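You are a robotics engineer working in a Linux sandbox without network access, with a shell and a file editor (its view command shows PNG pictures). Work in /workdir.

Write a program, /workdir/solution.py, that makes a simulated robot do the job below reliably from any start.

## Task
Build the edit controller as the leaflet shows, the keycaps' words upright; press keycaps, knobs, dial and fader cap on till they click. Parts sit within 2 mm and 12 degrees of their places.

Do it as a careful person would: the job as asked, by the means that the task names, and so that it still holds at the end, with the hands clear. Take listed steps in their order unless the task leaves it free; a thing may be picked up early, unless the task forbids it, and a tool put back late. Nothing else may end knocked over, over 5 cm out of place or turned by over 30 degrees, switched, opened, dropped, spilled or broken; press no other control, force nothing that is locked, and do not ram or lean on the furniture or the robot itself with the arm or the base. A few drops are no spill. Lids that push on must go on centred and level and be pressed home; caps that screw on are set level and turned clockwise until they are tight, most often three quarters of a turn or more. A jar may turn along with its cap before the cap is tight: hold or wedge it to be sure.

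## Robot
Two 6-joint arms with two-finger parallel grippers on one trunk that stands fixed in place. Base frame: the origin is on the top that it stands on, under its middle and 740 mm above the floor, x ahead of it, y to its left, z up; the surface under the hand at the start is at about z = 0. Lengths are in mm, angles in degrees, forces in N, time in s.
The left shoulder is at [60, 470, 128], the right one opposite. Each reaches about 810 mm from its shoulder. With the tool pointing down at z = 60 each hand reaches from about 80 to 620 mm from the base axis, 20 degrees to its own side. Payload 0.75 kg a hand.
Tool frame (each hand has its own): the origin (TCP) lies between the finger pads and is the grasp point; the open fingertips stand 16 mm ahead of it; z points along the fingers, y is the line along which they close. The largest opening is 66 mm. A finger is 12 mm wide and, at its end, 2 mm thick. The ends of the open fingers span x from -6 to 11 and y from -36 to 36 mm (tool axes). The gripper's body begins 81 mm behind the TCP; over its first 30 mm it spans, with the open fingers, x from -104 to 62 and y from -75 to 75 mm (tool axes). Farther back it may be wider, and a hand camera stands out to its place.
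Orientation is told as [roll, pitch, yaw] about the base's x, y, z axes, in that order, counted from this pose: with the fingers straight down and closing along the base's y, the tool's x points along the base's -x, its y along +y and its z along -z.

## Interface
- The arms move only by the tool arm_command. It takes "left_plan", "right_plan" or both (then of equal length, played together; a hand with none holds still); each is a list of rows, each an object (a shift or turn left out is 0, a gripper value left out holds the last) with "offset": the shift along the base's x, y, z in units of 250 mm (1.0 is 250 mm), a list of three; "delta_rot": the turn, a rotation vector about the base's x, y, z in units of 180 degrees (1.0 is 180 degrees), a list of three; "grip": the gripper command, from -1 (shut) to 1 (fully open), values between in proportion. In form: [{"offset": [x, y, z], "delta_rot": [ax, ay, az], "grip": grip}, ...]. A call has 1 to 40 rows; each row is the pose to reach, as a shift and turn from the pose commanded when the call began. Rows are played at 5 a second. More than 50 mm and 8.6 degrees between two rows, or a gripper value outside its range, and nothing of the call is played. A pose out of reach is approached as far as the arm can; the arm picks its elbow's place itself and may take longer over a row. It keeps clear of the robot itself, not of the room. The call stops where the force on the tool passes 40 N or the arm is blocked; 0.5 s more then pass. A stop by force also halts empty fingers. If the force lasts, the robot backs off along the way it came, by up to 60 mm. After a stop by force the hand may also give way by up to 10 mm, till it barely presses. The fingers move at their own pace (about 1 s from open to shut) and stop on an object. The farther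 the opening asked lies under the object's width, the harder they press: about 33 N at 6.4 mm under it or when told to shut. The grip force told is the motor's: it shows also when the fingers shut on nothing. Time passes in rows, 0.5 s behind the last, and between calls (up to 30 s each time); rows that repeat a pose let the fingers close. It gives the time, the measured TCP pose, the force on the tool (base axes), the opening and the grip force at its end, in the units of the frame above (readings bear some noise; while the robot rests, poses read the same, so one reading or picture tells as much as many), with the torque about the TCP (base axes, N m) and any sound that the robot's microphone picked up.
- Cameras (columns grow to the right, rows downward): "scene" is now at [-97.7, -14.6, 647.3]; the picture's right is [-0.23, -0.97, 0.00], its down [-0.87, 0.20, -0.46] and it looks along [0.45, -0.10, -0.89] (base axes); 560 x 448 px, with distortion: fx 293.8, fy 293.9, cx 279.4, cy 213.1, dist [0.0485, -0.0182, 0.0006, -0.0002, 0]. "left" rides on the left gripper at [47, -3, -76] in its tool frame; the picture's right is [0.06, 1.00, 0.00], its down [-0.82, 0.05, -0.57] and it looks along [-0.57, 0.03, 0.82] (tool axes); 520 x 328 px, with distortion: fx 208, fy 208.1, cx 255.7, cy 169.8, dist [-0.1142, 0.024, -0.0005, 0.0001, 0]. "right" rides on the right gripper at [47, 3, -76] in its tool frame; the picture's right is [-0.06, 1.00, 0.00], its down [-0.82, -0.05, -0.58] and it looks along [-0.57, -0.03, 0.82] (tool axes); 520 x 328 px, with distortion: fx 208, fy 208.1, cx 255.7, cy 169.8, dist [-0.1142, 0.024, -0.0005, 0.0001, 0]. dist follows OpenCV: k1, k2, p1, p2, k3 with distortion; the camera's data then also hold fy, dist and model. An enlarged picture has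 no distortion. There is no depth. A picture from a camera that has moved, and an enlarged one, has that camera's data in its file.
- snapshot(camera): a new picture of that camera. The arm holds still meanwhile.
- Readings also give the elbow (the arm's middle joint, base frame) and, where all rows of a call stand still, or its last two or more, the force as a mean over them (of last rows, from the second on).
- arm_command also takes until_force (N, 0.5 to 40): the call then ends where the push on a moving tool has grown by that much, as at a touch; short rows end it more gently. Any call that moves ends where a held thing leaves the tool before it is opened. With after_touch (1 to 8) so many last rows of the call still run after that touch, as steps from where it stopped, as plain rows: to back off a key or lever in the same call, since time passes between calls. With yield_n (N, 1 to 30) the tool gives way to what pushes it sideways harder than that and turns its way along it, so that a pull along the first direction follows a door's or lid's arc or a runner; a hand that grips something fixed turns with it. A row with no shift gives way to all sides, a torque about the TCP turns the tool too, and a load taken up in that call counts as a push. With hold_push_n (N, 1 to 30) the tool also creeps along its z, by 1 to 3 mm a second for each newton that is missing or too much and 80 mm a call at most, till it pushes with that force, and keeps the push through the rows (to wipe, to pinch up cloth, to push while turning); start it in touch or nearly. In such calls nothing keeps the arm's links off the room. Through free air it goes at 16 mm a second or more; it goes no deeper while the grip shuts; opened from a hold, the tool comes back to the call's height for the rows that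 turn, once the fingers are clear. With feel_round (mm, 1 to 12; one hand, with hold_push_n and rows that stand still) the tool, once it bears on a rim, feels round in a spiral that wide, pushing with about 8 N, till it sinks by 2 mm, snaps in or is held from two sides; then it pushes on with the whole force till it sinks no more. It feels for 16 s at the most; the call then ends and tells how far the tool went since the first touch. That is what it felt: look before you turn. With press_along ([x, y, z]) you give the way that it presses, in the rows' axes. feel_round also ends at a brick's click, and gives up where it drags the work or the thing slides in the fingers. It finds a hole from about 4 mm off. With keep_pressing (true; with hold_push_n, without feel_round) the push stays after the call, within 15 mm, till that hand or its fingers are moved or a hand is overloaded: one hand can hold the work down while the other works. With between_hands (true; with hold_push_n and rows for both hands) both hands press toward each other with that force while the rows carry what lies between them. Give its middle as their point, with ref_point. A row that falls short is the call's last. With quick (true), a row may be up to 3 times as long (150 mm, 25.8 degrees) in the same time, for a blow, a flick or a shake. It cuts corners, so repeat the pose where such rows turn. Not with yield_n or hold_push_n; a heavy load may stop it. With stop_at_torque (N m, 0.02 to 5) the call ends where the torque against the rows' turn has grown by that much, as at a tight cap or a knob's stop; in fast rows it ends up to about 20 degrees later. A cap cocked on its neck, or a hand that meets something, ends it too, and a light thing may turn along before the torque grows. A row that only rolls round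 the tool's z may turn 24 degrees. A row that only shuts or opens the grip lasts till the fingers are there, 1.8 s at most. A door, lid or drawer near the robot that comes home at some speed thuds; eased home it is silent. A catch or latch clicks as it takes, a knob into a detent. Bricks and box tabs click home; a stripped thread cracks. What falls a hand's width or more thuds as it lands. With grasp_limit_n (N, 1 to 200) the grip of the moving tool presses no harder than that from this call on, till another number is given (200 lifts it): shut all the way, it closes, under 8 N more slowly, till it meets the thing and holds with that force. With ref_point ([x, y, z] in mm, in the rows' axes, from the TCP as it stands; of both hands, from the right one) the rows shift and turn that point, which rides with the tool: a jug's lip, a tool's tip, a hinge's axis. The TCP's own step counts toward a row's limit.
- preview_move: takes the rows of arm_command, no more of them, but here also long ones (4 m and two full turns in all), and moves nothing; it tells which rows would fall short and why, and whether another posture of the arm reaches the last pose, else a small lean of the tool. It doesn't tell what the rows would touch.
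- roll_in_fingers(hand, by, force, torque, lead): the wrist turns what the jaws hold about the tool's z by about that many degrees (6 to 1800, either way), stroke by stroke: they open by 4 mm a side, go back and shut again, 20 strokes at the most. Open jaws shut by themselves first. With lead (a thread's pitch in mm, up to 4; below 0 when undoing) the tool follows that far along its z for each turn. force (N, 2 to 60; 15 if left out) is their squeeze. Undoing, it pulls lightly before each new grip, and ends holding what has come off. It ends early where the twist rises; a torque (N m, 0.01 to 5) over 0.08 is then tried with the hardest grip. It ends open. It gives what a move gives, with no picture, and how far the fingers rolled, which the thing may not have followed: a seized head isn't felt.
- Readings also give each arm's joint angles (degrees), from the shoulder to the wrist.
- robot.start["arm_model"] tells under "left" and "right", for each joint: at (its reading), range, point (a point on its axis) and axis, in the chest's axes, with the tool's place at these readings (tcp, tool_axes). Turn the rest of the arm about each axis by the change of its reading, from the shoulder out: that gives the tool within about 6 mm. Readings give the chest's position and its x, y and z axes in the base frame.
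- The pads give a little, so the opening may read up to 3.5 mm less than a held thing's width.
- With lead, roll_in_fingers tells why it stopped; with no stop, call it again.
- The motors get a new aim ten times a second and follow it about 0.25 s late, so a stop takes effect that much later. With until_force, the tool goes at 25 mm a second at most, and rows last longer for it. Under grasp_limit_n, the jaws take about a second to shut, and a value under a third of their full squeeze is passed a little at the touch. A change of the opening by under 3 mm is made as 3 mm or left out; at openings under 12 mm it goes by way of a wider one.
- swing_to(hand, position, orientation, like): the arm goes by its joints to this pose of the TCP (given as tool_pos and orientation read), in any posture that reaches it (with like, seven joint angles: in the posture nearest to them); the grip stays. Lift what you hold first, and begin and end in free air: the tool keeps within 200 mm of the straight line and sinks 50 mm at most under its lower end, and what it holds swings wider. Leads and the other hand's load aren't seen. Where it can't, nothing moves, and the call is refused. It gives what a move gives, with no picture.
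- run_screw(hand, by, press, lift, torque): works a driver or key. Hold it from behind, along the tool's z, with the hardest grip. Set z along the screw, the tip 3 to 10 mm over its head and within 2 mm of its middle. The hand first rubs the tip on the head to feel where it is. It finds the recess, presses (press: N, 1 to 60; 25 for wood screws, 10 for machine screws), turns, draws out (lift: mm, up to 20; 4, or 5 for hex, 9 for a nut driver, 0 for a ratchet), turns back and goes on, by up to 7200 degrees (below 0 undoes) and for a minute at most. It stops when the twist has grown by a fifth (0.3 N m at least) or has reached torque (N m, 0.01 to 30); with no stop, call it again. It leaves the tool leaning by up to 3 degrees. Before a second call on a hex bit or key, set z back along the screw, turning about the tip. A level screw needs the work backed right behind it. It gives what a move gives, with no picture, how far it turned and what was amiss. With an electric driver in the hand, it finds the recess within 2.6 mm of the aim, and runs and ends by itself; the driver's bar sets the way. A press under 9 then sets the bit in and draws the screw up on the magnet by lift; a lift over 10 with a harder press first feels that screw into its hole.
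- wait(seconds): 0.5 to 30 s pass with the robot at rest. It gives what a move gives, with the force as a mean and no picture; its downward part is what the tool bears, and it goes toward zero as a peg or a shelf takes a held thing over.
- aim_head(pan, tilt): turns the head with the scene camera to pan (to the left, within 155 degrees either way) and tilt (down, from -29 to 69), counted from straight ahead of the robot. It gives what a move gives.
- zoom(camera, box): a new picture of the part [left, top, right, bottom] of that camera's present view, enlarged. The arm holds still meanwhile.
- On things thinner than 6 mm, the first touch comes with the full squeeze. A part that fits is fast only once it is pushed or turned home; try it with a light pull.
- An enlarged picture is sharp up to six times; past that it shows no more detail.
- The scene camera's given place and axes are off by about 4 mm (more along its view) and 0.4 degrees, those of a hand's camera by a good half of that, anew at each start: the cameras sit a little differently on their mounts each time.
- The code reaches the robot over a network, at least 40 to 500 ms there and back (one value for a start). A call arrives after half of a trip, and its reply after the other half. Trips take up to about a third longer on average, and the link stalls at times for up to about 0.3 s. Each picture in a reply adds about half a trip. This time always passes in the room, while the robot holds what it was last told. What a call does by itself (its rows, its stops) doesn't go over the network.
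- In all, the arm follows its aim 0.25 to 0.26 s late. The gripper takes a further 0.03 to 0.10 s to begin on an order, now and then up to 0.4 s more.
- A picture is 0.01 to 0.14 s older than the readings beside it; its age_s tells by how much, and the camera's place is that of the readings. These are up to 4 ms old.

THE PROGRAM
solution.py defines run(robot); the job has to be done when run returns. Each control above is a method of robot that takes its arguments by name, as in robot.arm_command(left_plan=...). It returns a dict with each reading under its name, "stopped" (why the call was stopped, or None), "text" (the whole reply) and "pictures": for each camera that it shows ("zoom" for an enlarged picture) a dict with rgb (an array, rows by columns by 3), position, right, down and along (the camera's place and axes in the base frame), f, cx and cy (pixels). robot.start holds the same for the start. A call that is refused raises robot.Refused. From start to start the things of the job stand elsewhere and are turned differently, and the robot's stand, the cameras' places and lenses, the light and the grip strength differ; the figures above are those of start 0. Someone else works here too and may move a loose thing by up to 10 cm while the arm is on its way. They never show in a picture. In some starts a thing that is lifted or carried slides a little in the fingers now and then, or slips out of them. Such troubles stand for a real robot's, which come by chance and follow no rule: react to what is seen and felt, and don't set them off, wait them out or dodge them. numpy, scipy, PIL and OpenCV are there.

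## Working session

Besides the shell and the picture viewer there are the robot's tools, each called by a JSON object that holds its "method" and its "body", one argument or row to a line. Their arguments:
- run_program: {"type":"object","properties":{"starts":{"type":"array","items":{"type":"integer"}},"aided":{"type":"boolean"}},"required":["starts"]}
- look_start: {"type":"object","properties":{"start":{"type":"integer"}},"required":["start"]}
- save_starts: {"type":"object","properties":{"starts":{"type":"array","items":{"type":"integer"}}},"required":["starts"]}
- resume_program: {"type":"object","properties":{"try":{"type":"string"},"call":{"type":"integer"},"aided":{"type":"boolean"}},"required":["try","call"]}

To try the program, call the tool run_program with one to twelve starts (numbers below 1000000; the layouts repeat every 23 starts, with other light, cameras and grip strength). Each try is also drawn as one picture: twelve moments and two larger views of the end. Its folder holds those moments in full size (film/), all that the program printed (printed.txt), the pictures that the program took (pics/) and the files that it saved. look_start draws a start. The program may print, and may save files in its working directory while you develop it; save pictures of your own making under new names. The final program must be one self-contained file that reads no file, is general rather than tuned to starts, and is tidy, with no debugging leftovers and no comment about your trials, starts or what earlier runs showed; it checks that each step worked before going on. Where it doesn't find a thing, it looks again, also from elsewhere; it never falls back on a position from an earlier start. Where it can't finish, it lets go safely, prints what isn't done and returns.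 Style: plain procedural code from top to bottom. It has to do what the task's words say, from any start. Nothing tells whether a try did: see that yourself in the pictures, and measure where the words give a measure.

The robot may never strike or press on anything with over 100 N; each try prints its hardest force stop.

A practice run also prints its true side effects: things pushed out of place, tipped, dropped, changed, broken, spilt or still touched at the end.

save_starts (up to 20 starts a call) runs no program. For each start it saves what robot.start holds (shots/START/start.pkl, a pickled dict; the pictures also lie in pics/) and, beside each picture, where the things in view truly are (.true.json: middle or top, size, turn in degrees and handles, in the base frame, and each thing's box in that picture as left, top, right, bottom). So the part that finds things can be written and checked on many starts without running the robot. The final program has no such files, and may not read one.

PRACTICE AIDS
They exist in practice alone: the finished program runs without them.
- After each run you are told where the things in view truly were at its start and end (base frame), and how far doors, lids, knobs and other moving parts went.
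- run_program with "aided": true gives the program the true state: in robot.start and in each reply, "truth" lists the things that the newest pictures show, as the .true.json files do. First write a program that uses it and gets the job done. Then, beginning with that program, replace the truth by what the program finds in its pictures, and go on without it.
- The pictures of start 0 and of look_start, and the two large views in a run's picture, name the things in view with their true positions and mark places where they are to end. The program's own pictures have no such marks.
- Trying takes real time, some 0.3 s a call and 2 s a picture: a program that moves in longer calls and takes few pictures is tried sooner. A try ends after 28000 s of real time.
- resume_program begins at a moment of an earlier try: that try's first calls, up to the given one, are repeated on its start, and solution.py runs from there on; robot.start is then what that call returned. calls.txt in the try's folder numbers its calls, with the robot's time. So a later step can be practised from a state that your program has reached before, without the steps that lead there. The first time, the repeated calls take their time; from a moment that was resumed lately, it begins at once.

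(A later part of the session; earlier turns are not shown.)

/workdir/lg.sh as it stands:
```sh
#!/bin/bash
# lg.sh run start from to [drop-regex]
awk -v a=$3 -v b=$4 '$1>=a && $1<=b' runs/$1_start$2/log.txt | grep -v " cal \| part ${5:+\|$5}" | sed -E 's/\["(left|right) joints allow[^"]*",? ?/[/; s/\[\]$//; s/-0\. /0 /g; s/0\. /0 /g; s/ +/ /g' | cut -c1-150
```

{"method": "run_program", "body": {
  "starts": [0,4,12,14,21,8,10,19]
}}

```text
start 0: the program ran to its end; ended at 618 s after 467 calls; force stops 0; side effects: none; picture: runs/018_start0/film.png
truly, at the start (base frame, mm): controller case middle [275.0, -50.0, 37.0], turned -90.0 degrees; key switch middle [150.0, 149.0, 9.0], turned 146.0 degrees; key switch middle [251.0, 252.0, 28.0], turned -30.0 degrees; key switch middle [198.0, 230.0, 28.0], turned 87.0 degrees; key switch middle [278.0, 152.0, 28.0], turned 41.0 degrees; key switch middle [250.0, 218.0, 28.0], turned -79.0 degrees; key switch middle [239.0, 149.0, 28.0], turned -160.0 degrees; shuttle ring middle [350.0, -250.0, 21.0], turned -90.0 degrees; keycap middle [291.0, -316.0, 22.0], turned -100.0 degrees; keycap middle [235.0, -299.0, 22.0], turned 94.0 degrees; keycap middle [247.0, -341.0, 22.0], turned -18.0 degrees; keycap middle [168.0, -359.0, 12.0], turned -14.0 degrees; keycap middle [273.0, -235.0, 22.0], turned -82.0 degrees; keycap middle [182.0, -284.0, 17.0], turned 122.0 degrees; jog dial middle [342.0, -340.0, 25.0], turned -90.0 degrees; encoder knob middle [170.0, -26.0, 11.0], turned -92.0 degrees
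truly, at the end (base frame, mm): controller case middle [275.0, -50.0, 37.0], turned -90.0 degrees; key switch middle [249.0, -22.0, 47.0], turned -180.0 degrees; key switch middle [301.0, -22.0, 47.0], turned 0.0 degrees; key switch middle [249.0, 14.0, 47.0], turned 0.0 degrees; key switch middle [301.0, 14.0, 47.0], turned -90.0 degrees; key switch middle [249.0, 50.0, 47.0], turned 90.0 degrees; shuttle ring middle [350.0, -250.0, 21.0], turned -90.0 degrees; keycap middle [301.0, 50.0, 61.0], turned -90.0 degrees; keycap middle [301.0, 14.0, 61.0], turned -90.0 degrees; keycap middle [301.0, -22.0, 61.0], turned -90.0 degrees; keycap middle [168.0, -359.0, 12.0], turned -14.0 degrees; keycap middle [273.0, -235.0, 22.0], turned -82.0 degrees; keycap middle [181.0, -284.0, 16.0], turned 122.0 degrees; jog dial middle [342.0, -340.0, 25.0], turned -90.0 degrees; encoder knob middle [170.0, -26.0, 11.0], turned -92.0 degrees; encoder knob middle [335.0, 195.0, 24.0], turned -90.0 degrees
Not mounted: BACK keycap, STOP keycap, PLAY keycap, fader cap, knob, knob, shuttle ring, jog dial
454 609s END 9 []

start 4: the program ran to its end; ended at 908 s after 586 calls; force stops 0; side effects: none; picture: runs/018_start4/film.png
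truly, at the start (base frame, mm): controller case middle [219.0, -38.0, 37.0], turned 126.0 degrees; key switch middle [228.0, 156.0, 28.0], turned -46.0 degrees; key switch middle [219.0, 220.0, 28.0], turned -128.0 degrees; key switch middle [215.0, 255.0, 28.0], turned -86.0 degrees; key switch middle [273.0, 135.0, 28.0], turned -75.0 degrees; key switch middle [131.0, 154.0, 9.0], turned 21.0 degrees; key switch middle [283.0, 227.0, 28.0], turned -134.0 degrees; shuttle ring middle [350.0, -250.0, 21.0], turned -90.0 degrees; keycap middle [243.0, -312.0, 22.0], turned 27.0 degrees; keycap middle [231.0, -219.0, 22.0], turned 168.0 degrees; keycap middle [273.0, -355.0, 22.0], turned -85.0 degrees; keycap middle [215.0, -355.0, 22.0], turned -104.0 degrees; keycap middle [273.0, -235.0, 22.0], turned -82.0 degrees; keycap middle [202.0, -263.0, 22.0], turned -140.0 degrees; jog dial middle [320.0, -350.0, 25.0], turned -171.0 degrees; encoder knob middle [282.0, 185.0, 24.0], turned -59.0 degrees
truly, at the end (base frame, mm): controller case middle [219.0, -38.0, 37.0], turned 125.0 degrees; key switch middle [235.0, -105.0, 47.0], turned -145.0 degrees; key switch middle [277.0, -75.0, 47.0], turned -145.0 degrees; key switch middle [298.0, -104.0, 47.0], turned -55.0 degrees; key switch middle [214.0, -76.0, 47.0], turned 36.0 degrees; key switch middle [256.0, -135.0, 47.0], turned 125.0 degrees; shuttle ring middle [188.0, 45.0, 48.0], turned -58.0 degrees; keycap middle [256.0, -135.0, 61.0], turned 125.0 degrees; keycap middle [235.0, -105.0, 61.0], turned 125.0 degrees; keycap middle [214.0, -76.0, 61.0], turned 125.0 degrees; keycap middle [298.0, -104.0, 61.0], turned 125.0 degrees; keycap middle [277.0, -75.0, 61.0], turned 125.0 degrees; keycap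 middle [256.0, -46.0, 61.0], turned 125.0 degrees; jog dial middle [187.0, 44.0, 58.0], turned -105.0 degrees; encoder knob middle [120.0, 25.0, 53.0], turned -66.0 degrees; encoder knob middle [146.0, -11.0, 53.0], turned -111.0 degrees
All parts are mounted.
573 905s END 17 []

start 12: the program ran to its end; ended at 1101 s after 684 calls; force stops 0; side effects: none; picture: runs/018_start12/film.png
truly, at the start (base frame, mm): controller case middle [275.0, -50.0, 37.0], turned -90.0 degrees; key switch middle [155.0, 174.0, 9.0], turned 179.0 degrees; key switch middle [215.0, 195.0, 28.0], turned -102.0 degrees; key switch middle [226.0, 268.0, 28.0], turned -70.0 degrees; key switch middle [226.0, 156.0, 28.0], turned -117.0 degrees; key switch middle [293.0, 184.0, 28.0], turned 74.0 degrees; key switch middle [158.0, -46.0, 9.0], turned -102.0 degrees; shuttle ring middle [334.0, -260.0, 21.0], turned 179.0 degrees; keycap middle [294.0, -319.0, 22.0], turned 28.0 degrees; keycap middle [226.0, -215.0, 22.0], turned 7.0 degrees; keycap middle [293.0, -367.0, 22.0], turned -58.0 degrees; keycap middle [194.0, -338.0, 22.0], turned -165.0 degrees; keycap middle [273.0, -235.0, 22.0], turned -82.0 degrees; keycap middle [215.0, -295.0, 22.0], turned -94.0 degrees; jog dial middle [342.0, -340.0, 25.0], turned -90.0 degrees; encoder knob middle [270.0, 143.0, 24.0], turned -118.0 degrees
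truly, at the end (base frame, mm): controller case middle [275.0, -50.0, 37.0], turned -90.0 degrees; key switch middle [301.0, 14.0, 47.0], turned 0.0 degrees; shuttle ring middle [252.0, -135.0, 48.0], turned 175.0 degrees; keycap middle [301.0, 50.0, 61.0], turned -90.0 degrees; keycap middle [301.0, 14.0, 61.0], turned -90.0 degrees; keycap middle [301.0, -22.0, 61.0], turned -90.0 degrees; keycap middle [249.0, 50.0, 61.0], turned -90.0 degrees; keycap middle [249.0, 14.0, 61.0], turned -90.0 degrees; keycap middle [249.0, -22.0, 61.0], turned -90.0 degrees; jog dial middle [253.0, -135.0, 58.0], turned -62.0 degrees; encoder knob middle [319.0, -114.0, 53.0], turned -175.0 degrees; encoder knob middle [319.0, -158.0, 53.0], turned 91.0 degrees; fader cap middle [283.0, -68.0, 52.0], turned -90.0 degrees; edit controller leaflet middle [563.0, -388.0, 133.0], turned -89.0 degrees
All parts are mounted.
671 1097s END 17 []

start 14: the program ran to its end; ended at 1102 s after 434 calls; force stops 0; side effects: none; picture: runs/018_start14/film.png
truly, at the start (base frame, mm): controller case middle [179.0, -58.0, 32.0], turned -93.0 degrees; key switch middle [150.0, 133.0, 9.0], turned 93.0 degrees; key switch middle [218.0, 176.0, 28.0], turned -29.0 degrees; key switch middle [245.0, 257.0, 28.0], turned -77.0 degrees; key switch middle [342.0, -111.0, 28.0], turned -75.0 degrees; key switch middle [262.0, 200.0, 28.0], turned 138.0 degrees; key switch middle [302.0, 245.0, 28.0], turned -153.0 degrees; shuttle ring middle [350.0, -250.0, 21.0], turned -90.0 degrees; keycap middle [332.0, -162.0, 22.0], turned -164.0 degrees; keycap middle [306.0, -47.0, 22.0], turned 104.0 degrees; keycap middle [217.0, -241.0, 22.0], turned 94.0 degrees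; keycap middle [280.0, -300.0, 22.0], turned -136.0 degrees; keycap middle [273.0, -235.0, 22.0], turned -82.0 degrees; keycap middle [192.0, -327.0, 22.0], turned -13.0 degrees; jog dial middle [342.0, -340.0, 25.0], turned -90.0 degrees; encoder knob middle [318.0, 112.0, 24.0], turned 139.0 degrees
truly, at the end (base frame, mm): controller case middle [178.0, -57.0, 32.0], turned -92.0 degrees; key switch middle [151.0, -28.0, 38.0], turned 88.0 degrees; key switch middle [154.0, 44.0, 39.0], turned -93.0 degrees; key switch middle [204.0, 6.0, 47.0], turned -93.0 degrees; key switch middle [202.0, -30.0, 46.0], turned -92.0 degrees; key switch middle [153.0, 8.0, 38.0], turned 87.0 degrees; key switch middle [206.0, 41.0, 47.0], turned 178.0 degrees; shuttle ring middle [350.0, -250.0, 21.0], turned -90.0 degrees; keycap middle [121.0, 136.0, 7.0], turned -80.0 degrees; keycap middle [306.0, -47.0, 22.0], turned 104.0 degrees; keycap middle [217.0, -241.0, 22.0], turned 94.0 degrees; keycap middle [280.0, -300.0, 22.0], turned -136.0 degrees; keycap middle [273.0, -235.0, 22.0], turned -82.0 degrees; keycap middle [192.0, -327.0, 22.0], turned -13.0 degrees; jog dial middle [342.0, -340.0, 25.0], turned -90.0 degrees; encoder knob middle [318.0, 112.0, 24.0], turned 139.0 degrees
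Not mounted: switch, IN keycap, MARK keycap, OUT keycap, BACK keycap, STOP keycap, PLAY keycap, fader cap, knob, knob, shuttle ring, jog dial
421 1095s END 5 []

start 21: the program ran to its end; ended at 813 s after 591 calls; force stops 0; side effects: none; picture: runs/018_start21/film.png
truly, at the start (base frame, mm): controller case middle [266.0, 19.0, 35.0], turned -179.0 degrees; key switch middle [175.0, 239.0, 13.0], turned 163.0 degrees; key switch middle [212.0, 170.0, 28.0], turned 95.0 degrees; key switch middle [215.0, 255.0, 28.0], turned -86.0 degrees; key switch middle [273.0, 135.0, 28.0], turned -75.0 degrees; key switch middle [341.0, 158.0, 28.0], turned -104.0 degrees; key switch middle [286.0, 173.0, 28.0], turned 161.0 degrees; shuttle ring middle [350.0, -250.0, 21.0], turned -90.0 degrees; keycap middle [242.0, -299.0, 22.0], turned 19.0 degrees; keycap middle [172.0, -221.0, 12.0], turned -2.0 degrees; keycap middle [340.0, -134.0, 22.0], turned -87.0 degrees; keycap middle [165.0, -157.0, 12.0], turned -78.0 degrees; keycap middle [246.0, -81.0, 22.0], turned -58.0 degrees; keycap middle [267.0, -209.0, 22.0], turned 147.0 degrees; jog dial middle [338.0, -358.0, 25.0], turned -14.0 degrees; encoder knob middle [316.0, -177.0, 24.0], turned 82.0 degrees
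truly, at the end (base frame, mm): controller case middle [265.0, 19.0, 35.0], turned -180.0 degrees; key switch middle [293.0, -6.0, 46.0], turned -90.0 degrees; key switch middle [365.0, -6.0, 47.0], turned -90.0 degrees; key switch middle [328.0, 46.0, 46.0], turned -90.0 degrees; key switch middle [329.0, -6.0, 46.0], turned 90.0 degrees; shuttle ring middle [180.0, 41.0, 45.0], turned -19.0 degrees; keycap middle [365.0, -6.0, 61.0], turned -180.0 degrees; keycap middle [329.0, -6.0, 60.0], turned -180.0 degrees; keycap middle [293.0, -6.0, 60.0], turned -180.0 degrees; keycap middle [364.0, 47.0, 61.0], turned -180.0 degrees; keycap middle [328.0, 46.0, 60.0], turned -180.0 degrees; keycap middle [292.0, 46.0, 60.0], turned -179.0 degrees; jog dial middle [180.0, 41.0, 55.0], turned 44.0 degrees; encoder knob middle [201.0, -25.0, 50.0], turned 114.0 degrees; encoder knob middle [157.0, -25.0, 49.0], turned -120.0 degrees; fader cap middle [247.0, 11.0, 50.0], turned -180.0 degrees
All parts are mounted.
578 811s END 17 []

start 8: the program ran to its end; ended at 610 s after 419 calls; force stops 0; side effects: none; picture: runs/018_start8/film.png
truly, at the start (base frame, mm): controller case middle [249.0, -67.0, 37.0], turned -90.0 degrees; key switch middle [280.0, 265.0, 28.0], turned 175.0 degrees; key switch middle [282.0, 199.0, 28.0], turned 133.0 degrees; key switch middle [206.0, 100.0, 28.0], turned 32.0 degrees; key switch middle [343.0, -130.0, 28.0], turned -176.0 degrees; key switch middle [313.0, 138.0, 28.0], turned 4.0 degrees; key switch middle [211.0, 194.0, 28.0], turned -138.0 degrees; shuttle ring middle [350.0, -250.0, 21.0], turned -90.0 degrees; keycap middle [282.0, -312.0, 22.0], turned -114.0 degrees; keycap middle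 [224.0, -359.0, 22.0], turned 3.0 degrees; keycap middle [273.0, -355.0, 22.0], turned -85.0 degrees; keycap middle [171.0, -348.0, 12.0], turned 86.0 degrees; keycap middle [273.0, -235.0, 22.0], turned -82.0 degrees; keycap middle [195.0, -311.0, 22.0], turned -169.0 degrees; jog dial middle [338.0, -356.0, 25.0], turned 26.0 degrees; encoder knob middle [349.0, 139.0, 24.0], turned -23.0 degrees
truly, at the end (base frame, mm): controller case middle [249.0, -67.0, 37.0], turned -90.0 degrees; key switch middle [275.0, -39.0, 47.0], turned 180.0 degrees; key switch middle [223.0, -3.0, 47.0], turned 90.0 degrees; key switch middle [275.0, 33.0, 47.0], turned 0.0 degrees; key switch middle [223.0, 33.0, 47.0], turned 90.0 degrees; key switch middle [223.0, -39.0, 47.0], turned -90.0 degrees; key switch middle [275.0, -3.0, 47.0], turned 180.0 degrees; shuttle ring middle [350.0, -250.0, 21.0], turned -90.0 degrees; keycap middle [275.0, 33.0, 61.0], turned -90.0 degrees; keycap middle [275.0, -3.0, 61.0], turned -90.0 degrees; keycap middle [275.0, -39.0, 61.0], turned -90.0 degrees; keycap middle [171.0, -348.0, 12.0], turned 86.0 degrees; keycap middle [273.0, -235.0, 22.0], turned -82.0 degrees; keycap middle [195.0, -311.0, 22.0], turned -169.0 degrees; jog dial middle [338.0, -356.0, 25.0], turned 26.0 degrees; encoder knob middle [349.0, 139.0, 24.0], turned -23.0 degrees
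Not mounted: BACK keycap, STOP keycap, PLAY keycap, fader cap, knob, knob, shuttle ring, jog dial
406 596s END 9 []

start 10: the program ran to its end; ended at 988 s after 702 calls; force stops 0; side effects: none; picture: runs/018_start10/film.png
truly, at the start (base frame, mm): controller case middle [275.0, -50.0, 37.0], turned -90.0 degrees; key switch middle [241.0, 180.0, 28.0], turned 42.0 degrees; key switch middle [153.0, 60.0, 9.0], turned 126.0 degrees; key switch middle [215.0, 255.0, 28.0], turned -86.0 degrees; key switch middle [148.0, 202.0, 9.0], turned -93.0 degrees; key switch middle [281.0, 206.0, 28.0], turned -52.0 degrees; key switch middle [273.0, 255.0, 28.0], turned -80.0 degrees; shuttle ring middle [342.0, -243.0, 21.0], turned 28.0 degrees; keycap middle [273.0, -295.0, 22.0], turned -99.0 degrees; keycap middle [169.0, -221.0, 7.0], turned -85.0 degrees; keycap middle [273.0, -355.0, 22.0], turned -85.0 degrees; keycap middle [213.0, -343.0, 22.0], turned 22.0 degrees; keycap middle [273.0, -235.0, 22.0], turned -82.0 degrees; keycap middle [159.0, -261.0, 7.0], turned -9.0 degrees; jog dial middle [342.0, -340.0, 25.0], turned -90.0 degrees; encoder knob middle [335.0, 135.0, 24.0], turned -90.0 degrees
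truly, at the end (base frame, mm): controller case middle [275.0, -50.0, 37.0], turned -90.0 degrees; key switch middle [301.0, 14.0, 47.0], turned 0.0 degrees; key switch middle [301.0, -22.0, 47.0], turned -90.0 degrees; key switch middle [301.0, 50.0, 47.0], turned -90.0 degrees; key switch middle [249.0, 50.0, 47.0], turned -90.0 degrees; shuttle ring middle [253.0, -136.0, 48.0], turned 32.0 degrees; keycap middle [301.0, 50.0, 61.0], turned -90.0 degrees; keycap middle [301.0, 14.0, 61.0], turned -90.0 degrees; keycap middle [301.0, -22.0, 61.0], turned -90.0 degrees; keycap middle [249.0, 50.0, 61.0], turned -90.0 degrees; keycap middle [249.0, 14.0, 61.0], turned -90.0 degrees; keycap middle [249.0, -22.0, 61.0], turned -90.0 degrees; jog dial middle [253.0, -135.0, 58.0], turned -59.0 degrees; encoder knob middle [319.0, -158.0, 53.0], turned -148.0 degrees; encoder knob middle [319.0, -114.0, 53.0], turned 37.0 degrees; fader cap middle [283.0, -68.0, 52.0], turned -90.0 degrees
All parts are mounted.
689 987s END 17 []

start 19: the program ran to its end; ended at 1168 s after 694 calls; force stops 0; side effects: none; picture: runs/018_start19/film.png
truly, at the start (base frame, mm): controller case middle [237.0, -41.0, 37.0], turned 137.0 degrees; key switch middle [153.0, 197.0, 9.0], turned 69.0 degrees; key switch middle [232.0, 122.0, 28.0], turned -141.0 degrees; key switch middle [220.0, 267.0, 28.0], turned 127.0 degrees; key switch middle [272.0, 151.0, 28.0], turned -6.0 degrees; key switch middle [273.0, 195.0, 28.0], turned -96.0 degrees; key switch middle [291.0, 255.0, 28.0], turned 22.0 degrees; shuttle ring middle [350.0, -250.0, 21.0], turned -90.0 degrees; keycap middle [273.0, -295.0, 22.0], turned -99.0 degrees; keycap middle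 [215.0, -235.0, 22.0], turned -78.0 degrees; keycap middle [273.0, -355.0, 22.0], turned -85.0 degrees; keycap middle [196.0, -355.0, 22.0], turned 63.0 degrees; keycap middle [273.0, -235.0, 22.0], turned -82.0 degrees; keycap middle [215.0, -295.0, 22.0], turned -94.0 degrees; jog dial middle [342.0, -340.0, 25.0], turned -90.0 degrees; encoder knob middle [236.0, 192.0, 24.0], turned 31.0 degrees
truly, at the end (base frame, mm): controller case middle [236.0, -41.0, 37.0], turned 136.0 degrees; key switch middle [265.0, -104.0, 47.0], turned 136.0 degrees; key switch middle [291.0, -129.0, 47.0], turned 46.0 degrees; key switch middle [300.0, -67.0, 47.0], turned -44.0 degrees; key switch middle [326.0, -91.0, 47.0], turned 136.0 degrees; key switch middle [239.0, -79.0, 47.0], turned 136.0 degrees; shuttle ring middle [190.0, 33.0, 48.0], turned -72.0 degrees; keycap middle [291.0, -129.0, 61.0], turned 136.0 degrees; keycap middle [265.0, -104.0, 61.0], turned 136.0 degrees; keycap middle [239.0, -79.0, 61.0], turned 136.0 degrees; keycap middle [326.0, -91.0, 61.0], turned 136.0 degrees; keycap middle [300.0, -67.0, 61.0], turned 136.0 degrees; keycap middle [275.0, -42.0, 61.0], turned 136.0 degrees; jog dial middle [190.0, 33.0, 58.0], turned -74.0 degrees; encoder knob middle [160.0, -29.0, 53.0], turned 16.0 degrees; encoder knob middle [128.0, 2.0, 53.0], turned -131.0 degrees
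All parts are mounted.
681 1163s END 17 []
```

```bash
cd /workdir; df -h /workdir | tail -1; mkdir -p data/r18; for s in 0 4 12 14 21 8 10 19; do cp -r runs/018_start$s data/r18/$s; done; du -sh data/r18; cp solution.py data/solution_018.py; ./lg.sh 018 0 300 999 " case \| SOUND\| hold \| press \|CREEP\| still " | tail -48 | cut -c1-130; ./lg.sh 018 8 270 999 " case \| SOUND\| hold \| press \|CREEP\| still " | tail -14 | cut -c1-130
```

```text
/dev/vda        252G  3.2G   78G   4% /
462M	data/r18
359 508s MOVE BACK keycap right 6.45 [166.4 -360.2 23.4] 25.00 40.00 [115. -5. 0.]
360 510s SHORT right [-21.1 -4.6 -10.1 16.9 8.6 -30.3] [90.8 -33.5 158.7 -28.8 62.5 -63.5] ["right hand out of reach, approached a
360 510s MISSED 
361 511s SHORT right [-12.5 5.8 -10.5 8.9 15.5 -12. ] [54.9 -40.1 143.9 -0.7 76.3 -112.3] 
377 518s survey 0.94 [282.3 -52.4 43.1 0 0.2 -90 ] [297.4 -52. 15. 0 0 0 ]
377 518s inspect BACK keycap right 2.74
378 526s SHORT right [-12. -0.7 -5.6 8.2 4.8 -15.2] [89.3 -44. 156.4 -16.9 68.4 98. ] ["right hand out of reach, approached as far
378 526s inspect BACK keycap right 3.04
379 528s SHORT right [-8.5 3.1 -5.5 5. 7.4 -8.5] [65. -44.5 146. -0.7 78.7 68.3] 
383 535s see BACK keycap 0.94 [-0.5 -1.2 0.3 0.1 1.2 0.1]
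383 535s faces False 0.68 180.00
383 535s inspect BACK keycap right 8.70
385 536s see BACK keycap 0.92 [-0.1 -0.2 0 -0.1 -0.2 0 ]
385 536s faces False 0.71 0.00
385 536s MOVE BACK keycap right 7.32 [173.6 -361.1 26.7] -25.00 40.00 [265. -350 15.]
387 543s SHORT right [-8.6 -1.5 -5.3 7.8 4.3 -12.8] [87.6 -34.4 158.4 -29.1 62.2 113.6] ["right hand out of reach, approached as f
387 543s MISSED 
388 545s SHORT right [-4.5 2.7 -5.1 3. 7.6 -4. ] [52.8 -39.2 143.5 -0.7 75.9 65.8] 
403 547s survey 0.94 [282.3 -52.4 43.1 0 0.2 -90 ] [297.4 -52. 15. 0 0 0 ]
403 547s inspect BACK keycap right 2.75
404 556s SHORT right [-11.9 -1.5 -5.3 8. 5.2 -14.8] [89.3 -44. 156.4 -16.9 68.4 98. ] ["right hand out of reach, approached as far
404 556s inspect BACK keycap right 3.04
405 558s SHORT right [-8.3 2.5 -5. 4.8 6.8 -8.2] [64.7 -45.1 146.2 -0.7 79. 68.2] 
409 565s see BACK keycap 0.95 [-0.3 -1. 0.2 -0.2 1.2 0.3]
409 565s faces False 0.68 180.00
409 565s inspect BACK keycap right 8.68
411 566s see BACK keycap 0.94 [0.1 -0.1 0 -0.2 -0.3 -0.1]
411 566s faces False 0.69 180.00
411 566s MOVE BACK keycap right 10.96 [163.3 -359.6 19.3] 45.00 40.00 [265. -350 15.]
412 569s SHORT right [-34.4 -17.1 -12.2 22.2 6.7 -49.6] [117.3 -13.7 159.2 -38.3 69.9 -27.1] ["right hand out of reach, approached
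412 569s MISSED 
413 571s SHORT right [-21.7 16.6 -14.8 14.2 24.7 -22.7] [60.7 -41.8 144.8 -0.7 77.2 -104.1] 
428 577s survey 0.94 [282.3 -52.4 43.1 0 0.2 -90 ] [297.4 -52. 15. 0 0 0 ]
428 577s inspect BACK keycap right 2.74
429 586s SHORT right [-11.8 -1.5 -5.4 7.9 5. -14.7] [89.3 -44. 156.4 -16.9 68.4 98. ] ["right hand out of reach, approached as far
429 586s inspect BACK keycap right 3.04
430 588s SHORT right [-7.8 2. -4.9 4.8 7.3 -7.7] [64.7 -44.9 146.1 -0.7 78.9 68.2] 
434 595s see BACK keycap 0.95 [-0.5 -0.9 0.3 0.1 1.2 0.2]
434 595s faces False 0.64 0.00
434 595s inspect BACK keycap right 8.69
436 596s see BACK keycap 0.94 [0.1 -0.1 -0.1 0.1 0.1 -0.1]
436 596s faces False 0.70 0.00
436 596s MOVE BACK keycap right 9.12 [168.9 -360.4 25. ] -45.00 40.00 [265. -350 15.]
438 604s SHORT right [-22.8 -9.3 -9.8 14.5 4.5 -32.8] [115.6 -16. 159.3 -38.9 70.9 150.8] ["right hand out of reach, approached as
438 604s MISSED 
439 606s SHORT right [-12.2 13. -11.3 8.2 16.8 -14.3] [58.9 -40.9 144.3 -0.7 76.7 74.1] 
454 609s survey 0.94 [282.3 -52.4 43.1 0 0.2 -90 ] [297.4 -52. 15. 0 0 0 ]
454 609s END 9 
382 563s survey 0.95 [257.6 -68.2 42.9 -0.1 0 -90 ] [298.7 -51.1 15. 0 0 0.3]
382 563s inspect BACK keycap right 2.39
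383 574s SHORT right [-9.3 -0.9 -5.4 7.9 5.4 -12.3] [84.1 -40.6 155.1 -18.4 66.5 90 ] ["right hand out of reach, approached as far
383 574s inspect BACK keycap right 3.03
384 576s SHORT right [-6.6 2.5 -5.1 5. 7.5 -6.7] [63.1 -40.9 144.4 -1.8 78.3 63.1] 
388 583s see BACK keycap 0.79 [-0.3 -2. 2.9 -0.6 -0.9 0.7]
388 583s locate 1 0.78 [-0.6 -0.6 18.2 179.8 0 1.7]
388 583s faces False 0.90 90.00
388 583s inspect BACK keycap right 8.56
390 591s SHORT right [-9.1 -1.3 -4.7 7.2 4.9 -12. ] [85.4 -41. 154.8 -18.3 67.4 91.1] ["right hand out of reach, approached as far
390 591s EMPTY BACK keycap [178.8 -350.1 13.9]
391 593s SHORT right [-7. 1.5 -4.1 4.4 6.8 -7. ] [63.5 -41.6 144.7 -1.8 78.7 63.3] 
406 596s survey 0.95 [257.6 -68.2 42.9 -0.1 0 -90 ] [298.7 -51.1 15. 0 0 0.3]
406 596s END 9 
```

```bash
cd /workdir && ls && wc -l src/*.py
```

```text
build.py
bundle.py
data
debug.py
dev.py
ed.py
exp1.py
exp2.py
exp3.py
exp4.py
exp5.py
exp_survey.py
explib.py
explib2.py
kin.py
lg.sh
m.png
m1.png
mont.py
pics
plot.py
runs
shots
show_truth.py
solution.py
src
src_old
start0
t_arm.py
t_board.py
t_bundle.py
t_case.py
t_casedim.py
t_col.py
t_dial.py
t_dims.py
t_face.py
t_k.py
t_mock.py
t_over.py
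t_parts.py
t_plan.py
t_x.py
vt.py
   96 src/a_head.py
   52 src/b_shapes.py
   63 src/b_z_parts.py
  203 src/c_fit.py
  221 src/d_arm.py
   52 src/e_calibrate.py
   96 src/f_survey.py
  182 src/g_parts.py
   49 src/h_faces.py
  173 src/i_plan.py
  267 src/j_act.py
   90 src/k_run.py
 1544 total
```

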